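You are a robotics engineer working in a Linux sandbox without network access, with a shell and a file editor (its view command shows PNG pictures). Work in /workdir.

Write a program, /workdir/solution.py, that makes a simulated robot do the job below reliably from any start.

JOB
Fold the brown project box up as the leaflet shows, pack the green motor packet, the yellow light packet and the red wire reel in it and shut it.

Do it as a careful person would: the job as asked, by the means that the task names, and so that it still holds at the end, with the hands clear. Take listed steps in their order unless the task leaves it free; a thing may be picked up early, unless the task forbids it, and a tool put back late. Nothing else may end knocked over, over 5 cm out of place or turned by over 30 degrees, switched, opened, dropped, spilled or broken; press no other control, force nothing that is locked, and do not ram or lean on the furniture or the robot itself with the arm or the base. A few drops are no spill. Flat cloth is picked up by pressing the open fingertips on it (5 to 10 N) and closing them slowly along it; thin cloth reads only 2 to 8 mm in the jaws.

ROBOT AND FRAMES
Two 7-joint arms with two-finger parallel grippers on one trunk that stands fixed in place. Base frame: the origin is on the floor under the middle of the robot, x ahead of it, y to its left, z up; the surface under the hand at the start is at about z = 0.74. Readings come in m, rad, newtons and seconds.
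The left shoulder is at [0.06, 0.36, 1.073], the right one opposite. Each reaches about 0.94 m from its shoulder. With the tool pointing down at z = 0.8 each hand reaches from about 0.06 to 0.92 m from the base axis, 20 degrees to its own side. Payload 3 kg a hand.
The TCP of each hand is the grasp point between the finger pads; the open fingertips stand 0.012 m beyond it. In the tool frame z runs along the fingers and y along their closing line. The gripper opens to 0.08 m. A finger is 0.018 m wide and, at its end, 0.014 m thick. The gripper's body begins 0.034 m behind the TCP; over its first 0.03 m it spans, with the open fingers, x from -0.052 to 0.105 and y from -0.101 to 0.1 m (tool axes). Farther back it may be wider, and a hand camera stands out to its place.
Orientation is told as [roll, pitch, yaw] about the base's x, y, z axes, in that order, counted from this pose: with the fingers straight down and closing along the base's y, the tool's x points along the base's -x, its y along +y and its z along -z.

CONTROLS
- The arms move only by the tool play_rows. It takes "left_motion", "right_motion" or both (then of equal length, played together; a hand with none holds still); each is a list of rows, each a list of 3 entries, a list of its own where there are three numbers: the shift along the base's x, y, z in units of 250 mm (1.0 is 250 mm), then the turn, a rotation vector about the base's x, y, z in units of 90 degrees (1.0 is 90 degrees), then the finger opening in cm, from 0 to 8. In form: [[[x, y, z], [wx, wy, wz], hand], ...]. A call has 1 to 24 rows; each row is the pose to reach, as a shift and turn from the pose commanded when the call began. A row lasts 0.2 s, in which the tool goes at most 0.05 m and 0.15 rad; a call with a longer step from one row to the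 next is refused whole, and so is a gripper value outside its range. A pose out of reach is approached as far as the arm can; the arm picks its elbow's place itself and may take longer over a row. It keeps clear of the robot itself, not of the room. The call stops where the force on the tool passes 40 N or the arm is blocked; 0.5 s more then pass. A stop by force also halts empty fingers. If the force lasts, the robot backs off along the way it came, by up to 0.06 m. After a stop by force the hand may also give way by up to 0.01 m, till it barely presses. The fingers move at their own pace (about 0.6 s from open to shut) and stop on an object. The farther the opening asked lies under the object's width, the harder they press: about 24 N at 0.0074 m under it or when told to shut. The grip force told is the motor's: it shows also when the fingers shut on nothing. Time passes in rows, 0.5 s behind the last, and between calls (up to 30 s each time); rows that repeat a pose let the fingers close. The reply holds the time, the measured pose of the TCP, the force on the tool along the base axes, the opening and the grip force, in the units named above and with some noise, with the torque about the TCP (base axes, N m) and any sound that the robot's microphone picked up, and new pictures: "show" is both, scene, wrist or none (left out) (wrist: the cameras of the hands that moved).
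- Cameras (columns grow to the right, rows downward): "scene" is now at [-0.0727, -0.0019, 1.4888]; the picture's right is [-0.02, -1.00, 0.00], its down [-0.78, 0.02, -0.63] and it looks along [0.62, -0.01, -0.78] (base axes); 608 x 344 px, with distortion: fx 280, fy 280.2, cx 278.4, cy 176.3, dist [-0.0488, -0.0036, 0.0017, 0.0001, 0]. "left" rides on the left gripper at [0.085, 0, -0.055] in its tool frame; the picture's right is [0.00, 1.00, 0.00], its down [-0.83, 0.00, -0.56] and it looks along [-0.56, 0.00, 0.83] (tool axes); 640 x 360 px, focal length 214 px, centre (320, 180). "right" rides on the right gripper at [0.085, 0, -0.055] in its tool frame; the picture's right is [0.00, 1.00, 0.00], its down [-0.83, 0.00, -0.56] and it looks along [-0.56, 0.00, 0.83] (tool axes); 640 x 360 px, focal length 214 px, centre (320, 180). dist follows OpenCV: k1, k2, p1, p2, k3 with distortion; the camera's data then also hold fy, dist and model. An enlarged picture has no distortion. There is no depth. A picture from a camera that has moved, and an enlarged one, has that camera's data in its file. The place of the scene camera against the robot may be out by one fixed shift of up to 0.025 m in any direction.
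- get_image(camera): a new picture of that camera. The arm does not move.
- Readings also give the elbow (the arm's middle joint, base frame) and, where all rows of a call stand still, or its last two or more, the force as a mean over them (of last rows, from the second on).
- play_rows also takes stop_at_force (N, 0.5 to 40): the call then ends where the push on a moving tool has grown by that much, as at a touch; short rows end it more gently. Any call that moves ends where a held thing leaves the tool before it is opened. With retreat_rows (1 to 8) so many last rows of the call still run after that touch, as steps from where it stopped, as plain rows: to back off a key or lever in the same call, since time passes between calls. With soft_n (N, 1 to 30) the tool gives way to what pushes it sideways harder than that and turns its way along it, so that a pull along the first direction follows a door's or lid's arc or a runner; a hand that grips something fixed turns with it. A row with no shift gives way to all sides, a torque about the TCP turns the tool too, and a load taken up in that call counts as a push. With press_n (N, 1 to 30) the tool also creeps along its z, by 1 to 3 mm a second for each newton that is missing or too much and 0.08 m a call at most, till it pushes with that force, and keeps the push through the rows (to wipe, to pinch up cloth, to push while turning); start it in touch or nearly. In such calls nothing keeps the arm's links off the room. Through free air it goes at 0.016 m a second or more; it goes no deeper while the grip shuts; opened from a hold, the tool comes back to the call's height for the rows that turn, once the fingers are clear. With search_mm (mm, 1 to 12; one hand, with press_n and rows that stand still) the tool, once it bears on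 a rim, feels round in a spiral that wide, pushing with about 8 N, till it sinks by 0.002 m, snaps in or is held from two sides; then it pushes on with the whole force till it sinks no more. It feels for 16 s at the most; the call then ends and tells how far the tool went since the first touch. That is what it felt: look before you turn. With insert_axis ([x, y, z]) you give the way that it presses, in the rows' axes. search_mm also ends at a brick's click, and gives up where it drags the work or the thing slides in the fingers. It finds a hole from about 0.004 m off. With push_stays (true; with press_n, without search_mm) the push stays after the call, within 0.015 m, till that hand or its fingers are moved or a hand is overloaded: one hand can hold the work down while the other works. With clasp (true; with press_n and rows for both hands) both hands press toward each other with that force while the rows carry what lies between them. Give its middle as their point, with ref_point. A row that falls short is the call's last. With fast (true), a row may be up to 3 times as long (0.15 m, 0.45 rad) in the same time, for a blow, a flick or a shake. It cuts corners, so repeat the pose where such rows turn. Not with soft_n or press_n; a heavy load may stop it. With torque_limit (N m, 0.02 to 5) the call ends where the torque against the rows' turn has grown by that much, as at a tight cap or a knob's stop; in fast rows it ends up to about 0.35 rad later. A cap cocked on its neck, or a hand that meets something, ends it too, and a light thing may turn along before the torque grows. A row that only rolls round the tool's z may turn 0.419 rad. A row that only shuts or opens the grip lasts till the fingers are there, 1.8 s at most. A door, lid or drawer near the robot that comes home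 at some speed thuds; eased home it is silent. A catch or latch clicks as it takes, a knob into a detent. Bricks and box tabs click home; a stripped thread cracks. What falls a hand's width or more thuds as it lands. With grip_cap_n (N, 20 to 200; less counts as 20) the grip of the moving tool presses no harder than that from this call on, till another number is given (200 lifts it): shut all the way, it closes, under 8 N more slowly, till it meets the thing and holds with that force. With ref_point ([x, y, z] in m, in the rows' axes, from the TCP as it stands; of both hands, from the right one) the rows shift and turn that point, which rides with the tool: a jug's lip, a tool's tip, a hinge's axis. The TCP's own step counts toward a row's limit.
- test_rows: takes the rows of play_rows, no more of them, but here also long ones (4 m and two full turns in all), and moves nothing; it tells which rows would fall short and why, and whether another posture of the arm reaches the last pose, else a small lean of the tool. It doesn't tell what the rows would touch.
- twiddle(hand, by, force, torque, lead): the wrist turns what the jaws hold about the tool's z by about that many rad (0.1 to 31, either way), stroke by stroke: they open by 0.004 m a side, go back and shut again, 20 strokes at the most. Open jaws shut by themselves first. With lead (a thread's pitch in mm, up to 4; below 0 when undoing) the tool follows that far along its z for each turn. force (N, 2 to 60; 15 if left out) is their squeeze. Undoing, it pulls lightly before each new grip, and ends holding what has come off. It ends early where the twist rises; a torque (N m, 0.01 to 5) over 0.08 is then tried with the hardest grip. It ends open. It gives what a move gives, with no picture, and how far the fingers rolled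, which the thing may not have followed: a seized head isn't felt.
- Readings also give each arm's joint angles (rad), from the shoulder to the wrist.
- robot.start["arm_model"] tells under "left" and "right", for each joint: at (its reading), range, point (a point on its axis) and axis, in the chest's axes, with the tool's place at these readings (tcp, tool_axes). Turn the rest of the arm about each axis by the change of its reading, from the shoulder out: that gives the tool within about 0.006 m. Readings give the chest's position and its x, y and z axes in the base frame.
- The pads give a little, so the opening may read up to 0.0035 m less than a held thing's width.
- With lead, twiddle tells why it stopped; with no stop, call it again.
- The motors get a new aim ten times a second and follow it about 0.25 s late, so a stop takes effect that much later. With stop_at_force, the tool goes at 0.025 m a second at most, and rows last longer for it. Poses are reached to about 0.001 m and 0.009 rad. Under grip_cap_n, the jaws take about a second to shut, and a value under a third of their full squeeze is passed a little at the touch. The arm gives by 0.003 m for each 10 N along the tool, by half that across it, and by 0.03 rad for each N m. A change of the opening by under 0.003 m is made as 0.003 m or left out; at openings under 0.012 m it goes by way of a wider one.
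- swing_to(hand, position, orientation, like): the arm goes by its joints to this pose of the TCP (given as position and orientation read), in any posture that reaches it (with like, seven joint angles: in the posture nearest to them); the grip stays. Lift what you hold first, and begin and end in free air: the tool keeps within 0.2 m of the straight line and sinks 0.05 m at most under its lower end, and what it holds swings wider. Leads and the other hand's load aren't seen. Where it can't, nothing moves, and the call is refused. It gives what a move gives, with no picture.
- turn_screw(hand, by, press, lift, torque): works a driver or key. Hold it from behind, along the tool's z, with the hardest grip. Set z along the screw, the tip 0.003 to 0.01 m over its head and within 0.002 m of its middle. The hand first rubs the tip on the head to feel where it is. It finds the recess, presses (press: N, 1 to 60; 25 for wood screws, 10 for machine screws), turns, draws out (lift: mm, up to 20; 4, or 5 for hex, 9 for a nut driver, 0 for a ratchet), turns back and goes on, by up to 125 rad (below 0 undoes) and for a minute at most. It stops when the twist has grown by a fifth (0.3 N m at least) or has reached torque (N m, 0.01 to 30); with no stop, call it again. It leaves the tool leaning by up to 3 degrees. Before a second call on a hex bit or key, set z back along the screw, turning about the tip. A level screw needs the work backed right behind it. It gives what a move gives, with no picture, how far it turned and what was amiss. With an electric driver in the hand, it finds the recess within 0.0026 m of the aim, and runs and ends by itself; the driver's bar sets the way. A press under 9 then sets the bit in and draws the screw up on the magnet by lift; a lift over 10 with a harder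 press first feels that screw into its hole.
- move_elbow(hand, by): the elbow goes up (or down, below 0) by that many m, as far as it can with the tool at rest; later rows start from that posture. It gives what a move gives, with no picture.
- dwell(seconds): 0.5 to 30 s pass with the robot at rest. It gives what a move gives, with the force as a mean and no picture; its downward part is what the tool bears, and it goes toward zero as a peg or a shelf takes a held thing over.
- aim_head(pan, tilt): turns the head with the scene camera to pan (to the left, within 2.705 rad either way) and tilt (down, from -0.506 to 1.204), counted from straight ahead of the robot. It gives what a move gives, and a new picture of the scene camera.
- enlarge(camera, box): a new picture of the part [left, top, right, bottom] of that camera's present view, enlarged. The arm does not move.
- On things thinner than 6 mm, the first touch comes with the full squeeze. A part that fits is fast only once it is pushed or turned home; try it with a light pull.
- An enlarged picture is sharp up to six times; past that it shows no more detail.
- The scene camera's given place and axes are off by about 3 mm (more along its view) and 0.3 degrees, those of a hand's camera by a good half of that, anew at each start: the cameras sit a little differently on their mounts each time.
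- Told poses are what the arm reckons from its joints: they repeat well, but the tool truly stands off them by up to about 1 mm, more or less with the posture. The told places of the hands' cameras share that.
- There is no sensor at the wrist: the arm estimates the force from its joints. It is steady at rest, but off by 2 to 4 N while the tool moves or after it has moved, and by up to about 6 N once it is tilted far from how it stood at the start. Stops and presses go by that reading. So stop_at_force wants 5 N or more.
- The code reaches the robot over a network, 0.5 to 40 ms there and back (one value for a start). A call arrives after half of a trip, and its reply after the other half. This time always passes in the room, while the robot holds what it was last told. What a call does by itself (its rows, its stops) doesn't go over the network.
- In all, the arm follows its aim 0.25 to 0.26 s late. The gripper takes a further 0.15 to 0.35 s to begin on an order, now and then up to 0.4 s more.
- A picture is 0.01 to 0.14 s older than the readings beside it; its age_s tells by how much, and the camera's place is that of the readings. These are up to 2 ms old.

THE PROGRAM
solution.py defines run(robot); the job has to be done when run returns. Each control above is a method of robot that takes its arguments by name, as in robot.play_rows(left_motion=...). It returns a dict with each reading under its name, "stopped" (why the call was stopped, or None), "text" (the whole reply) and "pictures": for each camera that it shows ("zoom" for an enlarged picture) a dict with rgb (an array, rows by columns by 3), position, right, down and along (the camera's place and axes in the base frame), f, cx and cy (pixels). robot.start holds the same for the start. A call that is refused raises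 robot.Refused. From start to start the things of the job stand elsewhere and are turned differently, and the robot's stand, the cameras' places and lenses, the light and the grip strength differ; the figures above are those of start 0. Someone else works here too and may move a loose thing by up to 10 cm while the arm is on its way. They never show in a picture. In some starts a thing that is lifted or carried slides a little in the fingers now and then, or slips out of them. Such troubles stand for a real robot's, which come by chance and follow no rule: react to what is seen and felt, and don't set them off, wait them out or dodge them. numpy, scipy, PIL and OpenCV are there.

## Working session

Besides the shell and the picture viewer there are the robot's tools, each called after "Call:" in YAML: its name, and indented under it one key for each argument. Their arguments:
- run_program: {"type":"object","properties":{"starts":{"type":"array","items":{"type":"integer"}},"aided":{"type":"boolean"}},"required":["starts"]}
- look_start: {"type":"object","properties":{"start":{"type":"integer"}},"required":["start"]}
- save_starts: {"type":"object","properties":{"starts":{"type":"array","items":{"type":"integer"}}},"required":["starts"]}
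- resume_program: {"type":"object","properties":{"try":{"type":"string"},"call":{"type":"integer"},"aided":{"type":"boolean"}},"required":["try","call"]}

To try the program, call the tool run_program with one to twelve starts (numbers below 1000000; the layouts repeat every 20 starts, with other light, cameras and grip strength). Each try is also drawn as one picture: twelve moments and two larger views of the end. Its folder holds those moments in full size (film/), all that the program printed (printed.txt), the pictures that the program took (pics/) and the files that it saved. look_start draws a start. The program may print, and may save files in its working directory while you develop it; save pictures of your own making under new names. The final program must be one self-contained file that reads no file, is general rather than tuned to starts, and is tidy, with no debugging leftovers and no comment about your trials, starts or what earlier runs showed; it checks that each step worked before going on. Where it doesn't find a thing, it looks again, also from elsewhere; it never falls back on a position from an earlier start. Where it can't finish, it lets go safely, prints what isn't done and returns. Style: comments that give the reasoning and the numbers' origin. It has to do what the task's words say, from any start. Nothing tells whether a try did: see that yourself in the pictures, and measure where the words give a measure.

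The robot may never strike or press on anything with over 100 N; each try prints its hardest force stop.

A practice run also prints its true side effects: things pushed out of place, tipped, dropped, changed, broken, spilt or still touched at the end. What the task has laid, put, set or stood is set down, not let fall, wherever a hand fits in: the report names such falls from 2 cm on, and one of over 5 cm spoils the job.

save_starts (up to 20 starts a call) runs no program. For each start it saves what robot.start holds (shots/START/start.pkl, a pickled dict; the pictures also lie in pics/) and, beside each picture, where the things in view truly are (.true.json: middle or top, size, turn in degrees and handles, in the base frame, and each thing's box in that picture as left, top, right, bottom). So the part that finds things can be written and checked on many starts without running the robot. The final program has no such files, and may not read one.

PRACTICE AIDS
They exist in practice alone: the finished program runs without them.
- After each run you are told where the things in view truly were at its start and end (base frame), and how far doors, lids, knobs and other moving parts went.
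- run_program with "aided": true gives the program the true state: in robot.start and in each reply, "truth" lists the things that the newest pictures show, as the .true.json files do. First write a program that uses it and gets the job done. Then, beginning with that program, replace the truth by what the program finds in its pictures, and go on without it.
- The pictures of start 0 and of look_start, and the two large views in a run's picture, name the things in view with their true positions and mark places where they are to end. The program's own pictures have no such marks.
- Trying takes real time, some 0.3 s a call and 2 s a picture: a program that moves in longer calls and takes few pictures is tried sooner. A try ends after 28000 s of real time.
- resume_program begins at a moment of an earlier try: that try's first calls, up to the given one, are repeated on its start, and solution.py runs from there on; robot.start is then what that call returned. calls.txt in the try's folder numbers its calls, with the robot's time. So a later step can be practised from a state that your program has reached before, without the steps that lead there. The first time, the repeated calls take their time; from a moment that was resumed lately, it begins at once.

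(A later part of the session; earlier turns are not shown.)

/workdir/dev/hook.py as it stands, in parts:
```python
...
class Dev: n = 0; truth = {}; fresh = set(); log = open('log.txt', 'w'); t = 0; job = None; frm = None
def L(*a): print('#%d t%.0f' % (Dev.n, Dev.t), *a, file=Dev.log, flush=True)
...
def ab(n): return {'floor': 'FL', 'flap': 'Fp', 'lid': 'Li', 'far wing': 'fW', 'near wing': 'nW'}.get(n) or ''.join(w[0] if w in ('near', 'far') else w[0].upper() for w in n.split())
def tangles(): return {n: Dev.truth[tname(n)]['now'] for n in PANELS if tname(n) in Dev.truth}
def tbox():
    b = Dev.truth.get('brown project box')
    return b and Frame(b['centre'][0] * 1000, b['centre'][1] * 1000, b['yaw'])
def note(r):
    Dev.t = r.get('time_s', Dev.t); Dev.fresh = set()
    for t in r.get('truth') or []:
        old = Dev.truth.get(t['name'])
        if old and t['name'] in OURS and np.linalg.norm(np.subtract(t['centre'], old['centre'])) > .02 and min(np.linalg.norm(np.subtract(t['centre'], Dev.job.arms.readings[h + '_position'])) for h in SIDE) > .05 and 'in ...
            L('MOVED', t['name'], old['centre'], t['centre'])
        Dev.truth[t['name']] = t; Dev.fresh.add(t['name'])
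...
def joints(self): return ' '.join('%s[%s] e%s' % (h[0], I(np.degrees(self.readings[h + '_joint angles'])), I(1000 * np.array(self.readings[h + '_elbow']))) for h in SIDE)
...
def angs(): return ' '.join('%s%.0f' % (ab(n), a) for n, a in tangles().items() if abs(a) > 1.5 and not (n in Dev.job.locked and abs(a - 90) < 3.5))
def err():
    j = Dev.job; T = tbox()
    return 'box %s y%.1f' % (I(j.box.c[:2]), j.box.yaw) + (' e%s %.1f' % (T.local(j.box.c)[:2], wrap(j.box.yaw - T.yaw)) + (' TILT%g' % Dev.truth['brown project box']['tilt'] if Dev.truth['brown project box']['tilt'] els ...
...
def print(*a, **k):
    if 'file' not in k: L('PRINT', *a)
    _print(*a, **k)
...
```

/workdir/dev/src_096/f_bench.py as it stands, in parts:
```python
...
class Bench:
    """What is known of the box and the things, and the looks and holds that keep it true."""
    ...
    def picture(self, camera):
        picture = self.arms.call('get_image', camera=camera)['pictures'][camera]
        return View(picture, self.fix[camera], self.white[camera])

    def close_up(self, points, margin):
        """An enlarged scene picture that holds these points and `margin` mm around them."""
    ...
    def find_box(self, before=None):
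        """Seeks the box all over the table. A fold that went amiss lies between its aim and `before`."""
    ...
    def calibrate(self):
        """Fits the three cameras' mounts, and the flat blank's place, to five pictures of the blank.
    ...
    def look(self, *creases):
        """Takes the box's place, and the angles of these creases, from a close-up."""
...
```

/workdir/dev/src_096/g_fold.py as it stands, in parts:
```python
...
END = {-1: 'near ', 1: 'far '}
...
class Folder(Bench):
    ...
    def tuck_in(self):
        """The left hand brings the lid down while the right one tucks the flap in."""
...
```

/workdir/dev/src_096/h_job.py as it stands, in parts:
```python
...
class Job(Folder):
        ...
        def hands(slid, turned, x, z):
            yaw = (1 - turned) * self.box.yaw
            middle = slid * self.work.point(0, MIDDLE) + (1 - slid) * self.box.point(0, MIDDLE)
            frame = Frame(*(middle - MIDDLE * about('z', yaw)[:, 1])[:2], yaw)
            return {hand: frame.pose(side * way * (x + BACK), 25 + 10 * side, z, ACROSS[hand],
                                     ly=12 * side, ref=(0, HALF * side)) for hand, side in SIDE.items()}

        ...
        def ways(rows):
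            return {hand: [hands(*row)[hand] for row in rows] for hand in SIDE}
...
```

View /workdir/pics/m.png

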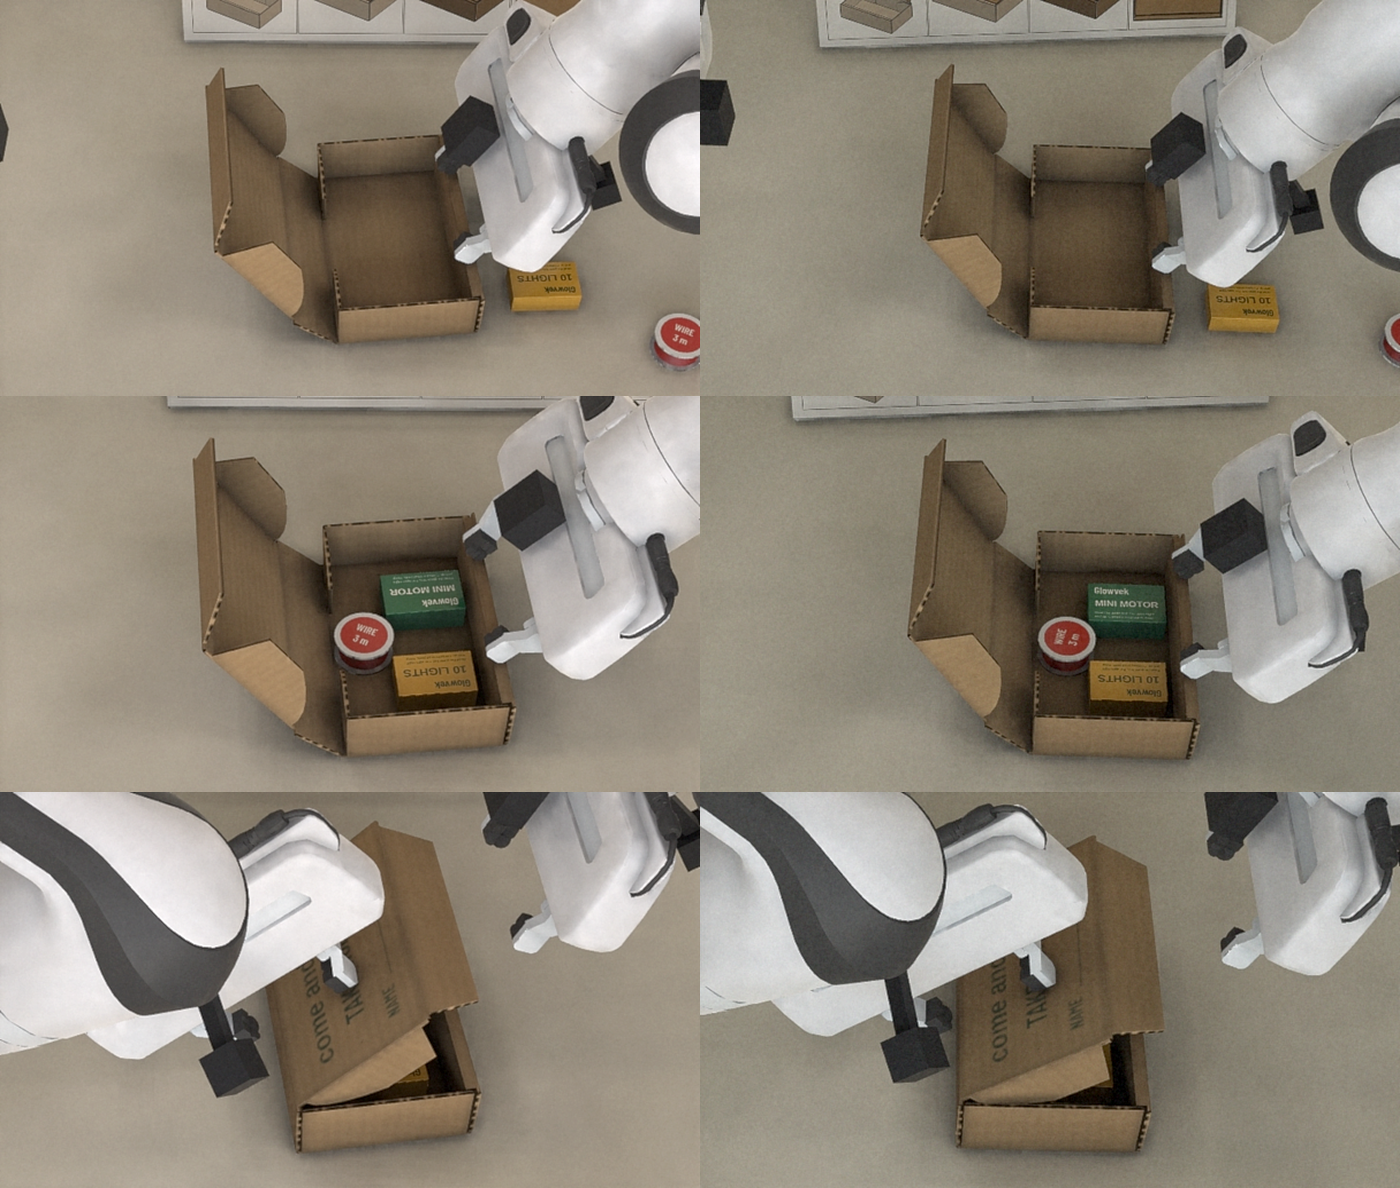

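```bash
cd /workdir; cat > dev/mkstate.py <<'EOF'
# mkstate.py RUNDIR -> prints calibration of an unaided final run, recomputed from its pictures
import sys, glob, json, os, pickle
exec(''.join(open(f).read() for f in sorted(glob.glob('/workdir/src/?_*.py'))))
from PIL import Image
run='/workdir/runs/'+sys.argv[1]
fs=[f for f in sorted(glob.glob(run+'/pics/*.png')) if not os.path.basename(f).startswith('000')]
def load(f):
    j=json.load(open(f[:-4]+'.json')); j['rgb']=np.array(Image.open(f).convert('RGB')); return j
class A:
    def call(s,c,**k):
        f=fs.pop(0); n='zoom' if c=='enlarge' else k['camera']; assert n in f,(f,c,k); return {'pictures':{n:load(f)}}
    def travel(s,*a,**k): pass
    def wait(s,*a): pass
Arms=lambda r:A()
Bench.stand_back=lambda *a:None
j=Job(None); j.find_box(); j.calibrate()
print('FIX=',{k:[round(float(x),5) for x in v] for k,v in j.fix.items()}); print('WHITE=',{k:[round(float(x),4) for x in v] for k,v in j.white.items()})
print('SCENE=',{k:v for k,v in j.scene.picture.items() if k!='rgb'})
EOF
python3 dev/mkstate.py 096_start2007 > /tmp/cal.py; cat /tmp/cal.py
cat /tmp/cal.py > dev/x8.py; cat >> dev/x8.py <<'EOF'
def run(robot):
    j = Dev.job = Job(robot); note(j.arms.readings)
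    j.fix = {k: np.array(v) for k, v in FIX.items()}; j.white = {k: np.array(v) for k, v in WHITE.items()}
    j.scene = j.picture('scene'); j.box = tbox(); L(angs(), err(), joints(j.arms))
    j.arms.aim = {h: q._replace(o=80) for h, q in j.arms.aim.items()}
    j.angles = {'front wall': 90, 'wall top': 88, 'inner wall': 91, **{e + n: 90 for e in END.values() for n in ('side', 'front ear')}}
    j.locked = set(j.angles); T = tangles()
    j.angles.update({n: T[n] for n in ('near back ear', 'far back ear', 'back wall', 'lid', 'flap', 'near wing', 'far wing')})
    j.look()
    _p = Arms.play
    def play(self, ways, **k):
        if len(ways) == 2 and len(ways['left']) > 20:
            for a in range(0, 25, 3): _p(self, {h: w[a:a + 3] for h, w in ways.items()}); L('box', err())
            return False
        return _p(self, ways, **k)
    Arms.play = play
    try: j.tuck_in()
    except Upset as u: L('upset', u)
    L('END', err(), angs())
EOF
dev/build v=2 extra=x8.py
```

```text
FIX= {'scene': [-18.08589, -2.49885, 1.65404, -0.00099, -0.00237, -0.00239], 'left': [0.78702, -0.72009, -3.62334, -0.00014, -0.00047, 0.00047], 'right': [-0.49142, 0.52246, 1.45712, -0.00157, 0.00112, -0.00175]}
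WHITE= {'scene': [0.0825, 0.1432], 'left': [0.0609, -0.0449], 'right': [0.0788, 0.1554]}
SCENE= {'position': [-0.0806, -0.003, 1.48], 'right': [-0.0363, -0.9993, 0.0], 'down': [-0.8394, 0.0305, -0.5427], 'along': [0.5424, -0.0197, -0.8399], 'f': 294.6, 'cx': 278.4, 'cy': 176.3, 'fy': 294.8, 'dist': [-0.0488, -0.0036, 0.0017, 0.0001, 0], 'model': 'radial', 'age_s': 0.023}
1697 lines
```

Call:
resume_program:
  try: "096_start2007"
  call: 347
  aided: true

```text
start 2007: the program crashed; ended at 649 s after 1 calls; force stops 1, the hardest at 40 N; side effects: none; picture: runs/098_start2007/film.png
truly, at the start (base frame, m): brown project box middle [0.42, 0.014, 0.741], turned -104.0 degrees; green motor packet middle [0.549, 0.368, 0.75], turned -177.0 degrees; brown project box inside top [0.422, 0.013, 0.743], turned -104.0 degrees; yellow light packet middle [0.502, 0.241, 0.749], turned 142.0 degrees; red wire reel middle [0.34, -0.208, 0.75], turned -74.0 degrees; brown project box right lid wing middle [0.545, -0.121, 0.741], turned to 0.0 degrees (shut 90.0, open 0.0); brown project box right back ear middle [0.468, -0.113, 0.741], turned to 0.0 degrees (shut 90.0, open 0.0); brown project box lid middle [0.567, -0.024, 0.741], turned to -0.0 degrees (shut 90.0, open 0.0); brown project box lid flap middle [0.633, -0.041, 0.741], turned to 0.0 degrees (shut 90.0, open 0.0); brown project box left side middle [0.448, 0.121, 0.741], turned to 0.0 degrees (shut 90.0, open 0.0); brown project box back wall middle [0.496, -0.006, 0.741], turned to -0.0 degrees (shut 90.0, open 0.0); brown project box left back ear middle [0.523, 0.101, 0.741], turned to 0.0 degrees (shut 90.0, open 0.0); brown project box left front ear middle [0.37, 0.141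, 0.741], turned to -0.0 degrees (shut 90.0, open 0.0); brown project box right side middle [0.393, -0.094, 0.741], turned to 0.0 degrees (shut 90.0, open 0.0); brown project box left lid wing middle [0.594, 0.072, 0.741], turned to 0.0 degrees (shut 90.0, open 0.0); box leaflet middle [0.881, -0.079, 0.873], turned -92.0 degrees
truly, at the end (base frame, m): brown project box middle [0.527, -0.05, 0.741], turned 4.0 degrees; green motor packet middle [0.565, -0.061, 0.753], turned 94.0 degrees; brown project box inside top [0.527, -0.048, 0.743], turned 4.0 degrees; yellow light packet middle [0.49, -0.065, 0.752], turned 94.0 degrees; red wire reel middle [0.524, -0.017, 0.753], turned -115.0 degrees; brown project box wall top middle [0.531, -0.103, 0.784], turned to 94.8 degrees (shut 90.0, open 0.0); brown project box front wall middle [0.531, -0.106, 0.763], turned to 89.4 degrees (shut 90.0, open 0.0); brown project box left front ear middle [0.469, -0.107, 0.763], turned to 89.6 degrees (shut 90.0, open 0.0); brown project box inner wall middle [0.53, -0.099, 0.763], turned to 84.2 degrees (shut 90.0, open 0.0); brown project box left side middle [0.438, -0.055, 0.763], turned to 90.3 degrees (shut 90.0, open 0.0); deck spacer middle [0.486, 0.57, 0.766], turned 90.0 degrees; brass thumb nut middle [0.426, 0.57, 0.754], turned 90.0 degrees; brown project box right side middle [0.615, -0.044, 0.763], turned to 91.6 degrees (shut 90.0, open 0.0); rover battery middle [0.366, 0.577, 0.755], turned -90.0 degrees; brown project box left back ear middle [0.459, -0.001, 0.763], turned to 90.9 degrees (shut 90.0, open 0.0); deck spacer middle [0.486, 0.62, 0.766], turned 90.0 degrees
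truly, parts that move: brown project box right lid wing turns from 90 (shut) to 0 (open) degrees: 0 at the start, 0 to 160.6 on the way, 96 at the end; brown project box right back ear turns from 90 (shut) to 0 (open) degrees: 0 at the start, -30.7 to 155.5 on the way, 90 at the end; brown project box lid turns from 90 (shut) to 0 (open) degrees: -0 at the start, -0.1 to 33.4 on the way, 15.9 at the end; brown project box lid flap turns from 90 (shut) to 0 (open) degrees: 0 at the start, -0.1 to 94.3 on the way, 54.6 at the end; brown project box left side turns from 90 (shut) to 0 (open) degrees: 0 at the start, 0 to 146.9 on the way, 90.3 at the end; brown project box back wall turns from 90 (shut) to 0 (open) degrees: -0 at the start, -0.2 to 90.6 on the way, 43 at the end; brown project box left back ear turns from 90 (shut) to 0 (open) degrees: 0 at the start, -25.3 to 156.5 on the way, 90.9 at the end; brown project box left front ear turns from 90 (shut) to 0 (open) degrees: -0 at the start, -24.9 to 160.2 on the way, 89.6 at the end
Traceback (most recent call last):
  File "solution.py", line 1685, in run
    j.angles.update({n: T[n] for n in ('near back ear', 'far back ear', 'back wall', 'lid', 'flap', 'near wing', 'far wing')})
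                        ~^^^
KeyError: 'far back ear'
```

```bash
cd /workdir; sed -i "s/j.angles.update({n: T\[n\] for n in .*/j.angles.update({'near back ear': 90, 'far back ear': 90, 'back wall': 43, 'lid': 16, 'flap': 55, 'near wing': 96, 'far wing': 96})/; s/j.scene = j.picture('scene');/j.scene = j.picture('scene'); j.close_up(tbox().c[None], 150);/" dev/x8.py; dev/build v=2 extra=x8.py
```

```text
1697 lines
```

Call:
resume_program:
  try: "096_start2007"
  call: 347
  aided: true

```text
start 2007: the program ran to its end; ended at 708 s after 36 calls; force stops 0; side effects: none; picture: runs/099_start2007/film.png
truly, at the start (base frame, m): brown project box middle [0.42, 0.014, 0.741], turned -104.0 degrees; green motor packet middle [0.549, 0.368, 0.75], turned -177.0 degrees; brown project box inside top [0.422, 0.013, 0.743], turned -104.0 degrees; yellow light packet middle [0.502, 0.241, 0.749], turned 142.0 degrees; red wire reel middle [0.34, -0.208, 0.75], turned -74.0 degrees; brown project box right lid wing middle [0.545, -0.121, 0.741], turned to 0.0 degrees (shut 90.0, open 0.0); brown project box right back ear middle [0.468, -0.113, 0.741], turned to 0.0 degrees (shut 90.0, open 0.0); brown project box lid middle [0.567, -0.024, 0.741], turned to -0.0 degrees (shut 90.0, open 0.0); brown project box lid flap middle [0.633, -0.041, 0.741], turned to 0.0 degrees (shut 90.0, open 0.0); brown project box left side middle [0.448, 0.121, 0.741], turned to 0.0 degrees (shut 90.0, open 0.0); brown project box back wall middle [0.496, -0.006, 0.741], turned to -0.0 degrees (shut 90.0, open 0.0); brown project box left back ear middle [0.523, 0.101, 0.741], turned to 0.0 degrees (shut 90.0, open 0.0); brown project box left front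 ear middle [0.37, 0.141, 0.741], turned to -0.0 degrees (shut 90.0, open 0.0); brown project box right side middle [0.393, -0.094, 0.741], turned to 0.0 degrees (shut 90.0, open 0.0); brown project box left lid wing middle [0.594, 0.072, 0.741], turned to 0.0 degrees (shut 90.0, open 0.0); box leaflet middle [0.881, -0.079, 0.873], turned -92.0 degrees
truly, at the end (base frame, m): brown project box middle [0.528, -0.063, 0.742], turned 8.0 degrees; brown project box wall top middle [0.535, -0.116, 0.784], turned to 95.1 degrees (shut 90.0, open 0.0); brown project box front wall middle [0.535, -0.119, 0.763], turned to 89.3 degrees (shut 90.0, open 0.0); brown project box lid flap middle [0.534, -0.107, 0.779], turned to 90.6 degrees (shut 90.0, open 0.0); brown project box inner wall middle [0.535, -0.112, 0.763], turned to 84.0 degrees (shut 90.0, open 0.0); brown project box left lid wing middle [0.446, -0.07, 0.775], turned to 97.0 degrees (shut 90.0, open 0.0); brown project box left side middle [0.44, -0.074, 0.763], turned to 90.3 degrees (shut 90.0, open 0.0); brown project box lid middle [0.527, -0.055, 0.79], turned to 86.9 degrees (shut 90.0, open 0.0); brown project box right lid wing middle [0.61, -0.048, 0.775], turned to 95.2 degrees (shut 90.0, open 0.0); brown project box right side middle [0.616, -0.051, 0.763], turned to 91.5 degrees (shut 90.0, open 0.0); brown project box back wall middle [0.52, -0.005, 0.763], turned to 86.4 degrees (shut 90.0, open 0.0); brown project box left back ear middle [0.457, -0.018, 0.763], turned to 89.3 degrees (shut 90.0, open 0.0); deck spacer middle [0.486, 0.57, 0.766], turned 90.0 degrees; brass thumb nut middle [0.426, 0.57, 0.754], turned 90.0 degrees; deck spacer middle [0.486, 0.62, 0.766], turned 90.0 degrees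; brass thumb nut middle [0.426, 0.62, 0.754], turned 90.0 degrees
truly, parts that move: brown project box right lid wing turns from 90 (shut) to 0 (open) degrees: 0 at the start, 0 to 96 on the way, 95.2 at the end; brown project box right back ear turns from 90 (shut) to 0 (open) degrees: 0 at the start, 0 to 90.2 on the way, 89.4 at the end; brown project box lid turns from 90 (shut) to 0 (open) degrees: -0 at the start, -0 to 86.9 on the way, 86.9 at the end; brown project box lid flap turns from 90 (shut) to 0 (open) degrees: 0 at the start, 0 to 114.1 on the way, 90.6 at the end; brown project box left side turns from 90 (shut) to 0 (open) degrees: 0 at the start, 0 to 90.3 on the way, 90.3 at the end; brown project box back wall turns from 90 (shut) to 0 (open) degrees: -0 at the start, -0 to 90.6 on the way, 86.4 at the end; brown project box left back ear turns from 90 (shut) to 0 (open) degrees: 0 at the start, 0 to 90.9 on the way, 89.3 at the end; brown project box left front ear turns from 90 (shut) to 0 (open) degrees: -0 at the start, -0 to -0 on the way, -0 at the end
```

```bash
cd /workdir; cut -c1-200 runs/099_start2007/log.txt | sed 's/ l\[.*//'; echo; W=170 dev/lg 097 2007 "== shut the box" | sed 's/ l\[.*//' | head -30
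```

```text
#2 t649 FW89 WT95 IW84 nS90 nBE91 fS92 box 527,-50 y4.0 e[0. 0.] 0.0
#3 t649 look box 527,-49 y3.8 e[-0.2  0.9] -0.2 sh0.96 mis162  | 
#4 t652     l 1,336,100 o80 F0,-2,0 r -41,-243,100 o80 F0,0,1 WT95 IW84 BW43 Li16 Fp55 nBE91 nW98 fW96
#5 t655     l 1,336,100 o80 F0,-2,0 r -1,-48,66 o80 F-1,-2,2 WT95 IW84 BW43 Li16 Fp55 nBE91 nW98 fBE90 fW96
#6 t655 look box 527,-49 y3.8 e[-0.2  0.7] -0.2 sh0.86 mis163  | 
#7 t657     l 0,336,100 o80 F0,-3,0 r 0,-48,52 o80 F-2,0,23 WT95 IW84 BW43 Li16 Fp55 nBE91 nW98 fBE90 fW96
#8 t657 look box 527,-49 y3.8 e[0.1 0.7] -0.2 sh0.88 mis171  | 
#9 t661     l -21,252,74 o62 F0,-2,0 r 0,-48,52 o80 F-1,0,23 WT95 IW84 BW43 Li16 Fp55 nBE91 nW98 fBE90 fW96
#10 t666     l -21,33,60 o62 F1,1,1 r 1,-49,52 o80 F-1,-2,22 WT95 IW84 BW91 Li55 Fp55 nBE91 nW98 fBE90 fW96
#11 t672     l -22,35,60 o62 F0,0,0 r 1,-46,52 o80 F-1,-1,22 WT95 IW84 BW91 Li54 Fp55 nBE91 nW98 fBE90 fW96
#12 t674     l -20,40,60 o62 F0,-1,1 r -8,-86,70 o80 F-1,-1,1 WT95 IW84 BW91 Li51 Fp55 nBE91 nW98 fBE90 fW96
#13 t675     l -19,41,60 o62 F1,-2,1 r 33,-102,97 o80 F-1,-2,0 WT95 IW84 BW91 Li51 Fp55 nBE91 nW98 fBE90 fW96
#14 t675 look box 528,-58 y5.7 e[0.6 0.4] -0.3 sh0.67 mis200  | 
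#15 t676     l -19,42,60 o62 F2,-3,1 r 36,-66,97 o80 F-1,-2,1 WT95 IW84 BW90 Li50 Fp55 nBE91 nW98 fBE90 fW96
#16 t677     l -21,42,59 o62 F1,5,4 r 35,-58,83 o80 F-1,-7,0 WT95 IW84 BW91 Li50 Fp76 nBE91 nW98 fBE90 fW96
#16 t677 box box 528,-58 y5.7 e[-0.5  7.6] -1.3
#17 t678     l -21,42,59 o62 F1,5,6 r 34,-54,77 o80 F0,-8,-1 WT95 IW84 BW91 Li50 Fp89 nBE91 nW98 fBE90 fW96
#17 t678 box box 528,-58 y5.7 e[-0.5  7.6] -1.3
#18 t679     l -20,41,59 o62 F0,5,9 r 34,-48,72 o80 F1,-8,-2 WT95 IW84 BW91 Li50 Fp101 nBE91 nW98 fBE90 fW96
#18 t679 box box 528,-58 y5.7 e[-0.5  7.6] -1.3
#19 t680     l -21,41,58 o62 F-1,3,10 r 34,-45,68 o80 F0,-7,-2 WT95 IW84 BW90 Li52 Fp109 nBE91 nW98 fBE90 fW96
#19 t680 box box 528,-58 y5.7 e[-0.5  7.6] -1.3
#20 t682     l -21,40,54 o63 F-1,1,12 r 34,-42,61 o80 F-1,-5,-3 WT95 IW84 BW88 Li58 Fp114 nBE91 nW98 fBE90 fW96
#20 t682 box box 528,-58 y5.7 e[-0.5  7.6] -1.3
#21 t683     l -20,40,49 o63 F-1,2,14 r 34,-42,52 o80 F-1,-4,-3 WT95 IW84 BW84 Li68 Fp113 nBE91 nW98 fBE90 fW96
#21 t683 box box 528,-58 y5.7 e[-0.5  7.6] -1.3
#22 t684     l -20,36,41 o62 F0,0,3 r 35,-47,52 o80 F-1,-5,1 WT95 IW84 BW85 Li77 Fp111 nBE89 nW98 fBE90 fW96
#22 t684 box box 528,-58 y5.7 e[0.  3.5] -1.3
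#23 t685     l -20,36,39 o62 F-1,0,5 r 35,-50,52 o80 F-1,-5,1 WT95 IW84 BW85 Li80 Fp103 nBE89 nW97 fBE90 fW96
#23 t685 box box 528,-58 y5.7 e[0.  3.5] -1.3
#24 t686     l -21,35,37 o62 F0,0,5 r 34,-52,52 o80 F-1,-5,1 WT95 IW84 BW86 Li81 Fp100 nBE89 nW97 fBE90 fW95
#24 t686 box box 528,-58 y5.7 e[-0.1  2.5] -1.3
#25 t687     l -21,36,37 o62 F-1,-1,3 r 32,-150,72 o80 F0,0,1 WT95 IW84 BW86 Li82 Fp92 nBE89 nW97 fBE89 fW95
#26 t688     l -20,36,35 o62 F-1,0,1 r 30,-148,72 o80 F0,-1,2 WT95 IW84 BW86 Li87 Fp91 nBE89 nW97 fBE89 fW95
#27 t695     l -20,36,35 o62 F-2,-1,0 r 30,-148,72 o80 F0,-1,2 WT95 IW84 BW86 Li87 Fp91 nBE89 nW97 fBE89 fW95
#28 t696     l -17,56,79 o62 F1,-2,-1 r 30,-148,72 o80 F0,-1,1 WT95 IW84 BW86 Li87 Fp91 nBE89 nW97 fBE89 fW95
#29 t700     l 23,340,100 o80 F1,-2,0 r -58,-235,100 o80 F0,-1,0 WT95 IW84 BW86 Li87 Fp91 nBE89 nW97 fBE89 fW95
#30 t702     l 136,449,240 o80 F1,0,-1 r -58,-235,100 o80 F0,-1,0 WT95 IW84 BW86 Li87 Fp91 nBE89 nW97 fBE89 fW95
#35 t708     l 23,339,100 o80 F1,-2,0 r -59,-235,100 o80 F0,-1,0 WT95 IW84 BW86 Li87 Fp91 nBE89 nW97 fBE89 fW95
#36 t708 look box 528,-62 y7.6 e[-0.   0.5] -0.4 sh0.97 mis0 Li=86/87 | WT95 IW84 BW86 Li87 Fp91 nBE89 nW97 fBE89 fW95
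#36 t708 END box 528,-62 y7.6 e[-0.   0.5] -0.4 WT95 IW84 BW86 Li87 Fp91 nBE89 nW97 fBE89 fW95

#334 t640 == shut the box
#335 t642     l -10,335,100 o80 F1,1,0 r -31,-245,100 o80 F0,0,1 BW44 Li16 Fp56 nBE91 nW96 fBE92 fW97
#336 t645     l -10,336,100 o80 F0,-1,0 r 0,-49,66 o80 F-2,-3,1 BW44 Li16 Fp56 nBE91 nW96 fBE92 fW97
#337 t645 look box 518,-49 y2.0 e[-0.4  0.7] -0.0 sh0.87 mis229  | 
#338 t648     l -10,336,100 o80 F0,-1,0 r 0,-50,52 o80 F-5,-3,24 BW44 Li16 Fp56 nBE91 nW96 fBE92 fW97
#339 t648 look box 518,-49 y2.0 e[-0.4  0.8] 0.0 sh0.87 mis223  | 
#340 t652     l -22,253,75 o62 F-1,-3,2 r 1,-49,52 o80 F-2,-3,23 BW44 Li16 Fp56 nBE91 nW96 fBE92 fW97
#341 t657     l -22,34,60 o62 F0,0,1 r 1,-50,52 o80 F-2,-3,22 BW91 Li54 Fp55 nBE92 nW96 fBE92 fW97
#342 t662     l -22,34,60 o62 F1,0,1 r 1,-50,52 o80 F-2,-4,22 BW91 Li55 Fp55 nBE92 nW96 fBE92 fW97
#343 t664     l -22,35,60 o62 F0,-1,1 r -2,-93,70 o80 F-1,0,1 BW91 Li54 Fp55 nBE92 nW96 fBE92 fW97
#344 t665     l -22,35,60 o62 F0,-3,1 r 37,-105,96 o80 F-1,-1,0 BW91 Li54 Fp55 nBE92 nW96 fBE92 fW97
#345 t665 look box 518,-52 y2.0 e[0.1 0.1] 0.0 sh0.62 mis156  | 
#346 t666     l -22,36,60 o62 F0,-3,1 r 36,-66,98 o80 F-1,-3,2 BW91 Li53 Fp55 nBE92 nW96 fBE92 fW97
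#347 t672     l -21,35,39 o62 F0,3,6 r 35,-52,52 o80 F0,-5,2 BW86 Li80 Fp98 nBE89 nW96 fBE92 fW97
#348 t672     l -21,35,38 o62 F-1,3,5 r 35,-54,52 o80 F0,-4,1 BW86 Li81 Fp92 nBE89 nW96 fBE92 fW96
#349 t674     l -22,35,37 o62 F0,0,3 r 35,-149,72 o80 F0,-1,1 BW86 Li81 Fp92 nBE89 nW96 fBE89 fW96
#350 t675     l -22,36,36 o62 F2,-2,0 r 33,-148,72 o80 F0,-2,1 BW86 Li86 Fp91 nBE89 nW96 fBE89 fW96
#351 t681     l -22,36,36 o62 F1,-2,0 r 33,-148,72 o80 F0,-2,1 BW86 Li86 Fp91 nBE89 nW96 fBE89 fW96
#352 t683     l -21,55,80 o62 F0,-3,0 r 33,-148,72 o80 F0,-2,1 BW86 Li86 Fp91 nBE89 nW96 fBE89 fW96
#353 t687     l -4,340,100 o80 F2,0,-1 r -35,-240,100 o80 F0,-2,1 BW86 Li86 Fp91 nBE89 nW96 fBE89 fW96
#354 t689     l 105,453,241 o80 F1,-1,0 r -35,-240,100 o80 F0,-2,1 BW86 Li86 Fp91 nBE89 nW96 fBE89 fW96
#359 t694     l -4,340,99 o80 F2,-2,1 r -35,-240,100 o80 F0,-2,1 BW86 Li86 Fp91 nBE89 nW96 fBE89 fW96
#360 t694 look box 519,-57 y2.8 e[-0.4  0.4] -0.2 sh0.93 mis0 Li=86/86 | BW86 Li86 Fp91 nBE89 nW96 fBE89 fW96
#361 t697     l -5,341,100 o80 F0,-1,0 r -1,-47,70 o80 F0,-1,1 BW86 Li86 Fp91 nBE89 nW96 fBE89 fW96
#362 t699     l -5,340,100 o80 F1,-1,0 r -1,-47,46 o80 F-1,-3,12 BW86 Fp86 nBE89 nW95 fBE89 fW96
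#363 t711     l -5,339,100 o80 F1,-1,0 r 0,-48,46 o80 F-1,-2,12 BW86 Fp86 nBE89 nW95 fBE89 fW96
#364 t712     l -5,339,100 o80 F0,-1,0 r -1,-49,70 o80 F0,-1,0 BW86 Fp86 nBE89 nW95 fBE89 fW96
#365 t714     l -4,339,100 o80 F1,0,0 r -35,-246,100 o80 F-1,0,1 BW86 Fp86 nBE89 nW95 fBE89 fW96
#366 t714 look box 519,-56 y2.7 e[-0.3  0.3] -0.3 sh0.94 mis0 Li=91/93 | BW86 Fp86 nBE89 nW95 fBE89 fW96
#367 t717     l -45,459,230 o80 F2,-1,-1 r -87,-340,230 o80 F1,-2,0 BW86 Fp86 nBE89 nW95 fBE89 fW96
```

```bash
cd /workdir; cat /tmp/cal.py > dev/x9.py; cat >> dev/x9.py <<'EOF'
def run(robot):
    j = Dev.job = Job(robot); note(j.arms.readings)
    j.fix = {k: np.array(v) for k, v in FIX.items()}; j.white = {k: np.array(v) for k, v in WHITE.items()}
    j.scene = j.picture('scene'); j.close_up(np.array([[530, -60, 780.]]), 130); j.picture('right'); j.picture('left'); j.box = tbox()
    L(hands(), {ab(n): a for n, a in tangles().items()}, err(), joints(j.arms))
EOF
dev/build v=2 extra=x9.py
```

```text
1683 lines
```

Call:
resume_program:
  try: "096_start2007"
  call: 361
  aided: true

```text
start 2007: the program ran to its end; ended at 682 s after 4 calls; force stops 0; side effects: hk box roll is still touched; hk box lid is still touched; hk box flap is still touched; hk box right side is still touched; picture: runs/100_start2007/film.png
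truly, at the start (base frame, m): brown project box middle [0.42, 0.014, 0.741], turned -104.0 degrees; green motor packet middle [0.549, 0.368, 0.75], turned -177.0 degrees; brown project box inside top [0.422, 0.013, 0.743], turned -104.0 degrees; yellow light packet middle [0.502, 0.241, 0.749], turned 142.0 degrees; red wire reel middle [0.34, -0.208, 0.75], turned -74.0 degrees; brown project box right lid wing middle [0.545, -0.121, 0.741], turned to 0.0 degrees (shut 90.0, open 0.0); brown project box right back ear middle [0.468, -0.113, 0.741], turned to 0.0 degrees (shut 90.0, open 0.0); brown project box lid middle [0.567, -0.024, 0.741], turned to -0.0 degrees (shut 90.0, open 0.0); brown project box lid flap middle [0.633, -0.041, 0.741], turned to 0.0 degrees (shut 90.0, open 0.0); brown project box left side middle [0.448, 0.121, 0.741], turned to 0.0 degrees (shut 90.0, open 0.0); brown project box back wall middle [0.496, -0.006, 0.741], turned to -0.0 degrees (shut 90.0, open 0.0); brown project box left back ear middle [0.523, 0.101, 0.741], turned to 0.0 degrees (shut 90.0, open 0.0); brown project box left front ear middle [0.37, 0.141, 0.741], turned to -0.0 degrees (shut 90.0, open 0.0); brown project box right side middle [0.393, -0.094, 0.741], turned to 0.0 degrees (shut 90.0, open 0.0); brown project box left lid wing middle [0.594, 0.072, 0.741], turned to 0.0 degrees (shut 90.0, open 0.0); box leaflet middle [0.881, -0.079, 0.873], turned -92.0 degrees
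truly, at the end (base frame, m): brown project box middle [0.531, -0.076, 0.741], turned 8.0 degrees; yellow light packet middle [0.494, -0.089, 0.752], turned 98.0 degrees; red wire reel middle [0.526, -0.048, 0.753], turned -105.0 degrees; brown project box wall top middle [0.539, -0.129, 0.784], turned to 94.9 degrees (shut 90.0, open 0.0); brown project box lid flap middle [0.536, -0.107, 0.818], turned to 106.9 degrees (shut 90.0, open 0.0); brown project box back wall middle [0.523, -0.018, 0.763], turned to 82.8 degrees (shut 90.0, open 0.0); brown project box lid middle [0.529, -0.059, 0.81], turned to 67.6 degrees (shut 90.0, open 0.0); brown project box inner wall middle [0.539, -0.125, 0.763], turned to 84.1 degrees (shut 90.0, open 0.0); brown project box front wall middle [0.54, -0.132, 0.763], turned to 89.3 degrees (shut 90.0, open 0.0); brown project box left back ear middle [0.46, -0.033, 0.763], turned to 89.9 degrees (shut 90.0, open 0.0); brown project box right lid wing middle [0.612, -0.057, 0.797], turned to 96.0 degrees (shut 90.0, open 0.0); brown project box left lid wing middle [0.449, -0.081, 0.797], turned to 97.8 degrees (shut 90.0, open 0.0); brown project box right side middle [0.619, -0.064, 0.763], turned to 91.5 degrees (shut 90.0, open 0.0); brown project box right back ear middle [0.587, -0.014, 0.762], turned to 90.1 degrees (shut 90.0, open 0.0); brown project box left side middle [0.443, -0.089, 0.763], turned to 90.3 degrees (shut 90.0, open 0.0); box leaflet middle [0.881, -0.079, 0.873], turned -92.0 degrees
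truly, parts that move: brown project box right lid wing turns from 90 (shut) to 0 (open) degrees: 0 at the start, 0 to 96 on the way, 96 at the end; brown project box right back ear turns from 90 (shut) to 0 (open) degrees: 0 at the start, 0 to 90.1 on the way, 90.1 at the end; brown project box lid turns from 90 (shut) to 0 (open) degrees: -0 at the start, -0 to 67.6 on the way, 67.6 at the end; brown project box lid flap turns from 90 (shut) to 0 (open) degrees: 0 at the start, 0 to 108 on the way, 106.9 at the end; brown project box left side turns from 90 (shut) to 0 (open) degrees: 0 at the start, 0 to 90.3 on the way, 90.3 at the end; brown project box back wall turns from 90 (shut) to 0 (open) degrees: -0 at the start, -0 to 90.6 on the way, 82.8 at the end; brown project box left back ear turns from 90 (shut) to 0 (open) degrees: 0 at the start, 0 to 90.9 on the way, 89.9 at the end; brown project box left front ear turns from 90 (shut) to 0 (open) degrees: -0 at the start, -0 to -0 on the way, -0 at the end
```

```bash
cd /workdir; cut -c1-400 runs/100_start2007/log.txt; ls runs/100_start2007/pics | grep png
```

```text
#4 t681 l -20,46,48 o64 F-4,3,27 r 34,-41,48 o80 F2,-4,-9 {'FW': 89.3, 'WT': 94.9, 'IW': 84.1, 'BW': 82.8, 'Li': 67.6, 'Fp': 106.9, 'nS': 90.3, 'nBE': 89.9, 'nW': 97.8, 'fS': 91.5, 'fBE': 90.1, 'fW': 96.0} box 531,-76 y8.0 e[0. 0.] 0.0 l[-14,50,49,132,5,-8,17] e343,367,1235 r[-47,66,63,122,-61,35,-45] e321,-532,1167
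412_scene.png
413_zoom.png
414_right.png
415_left.png
```

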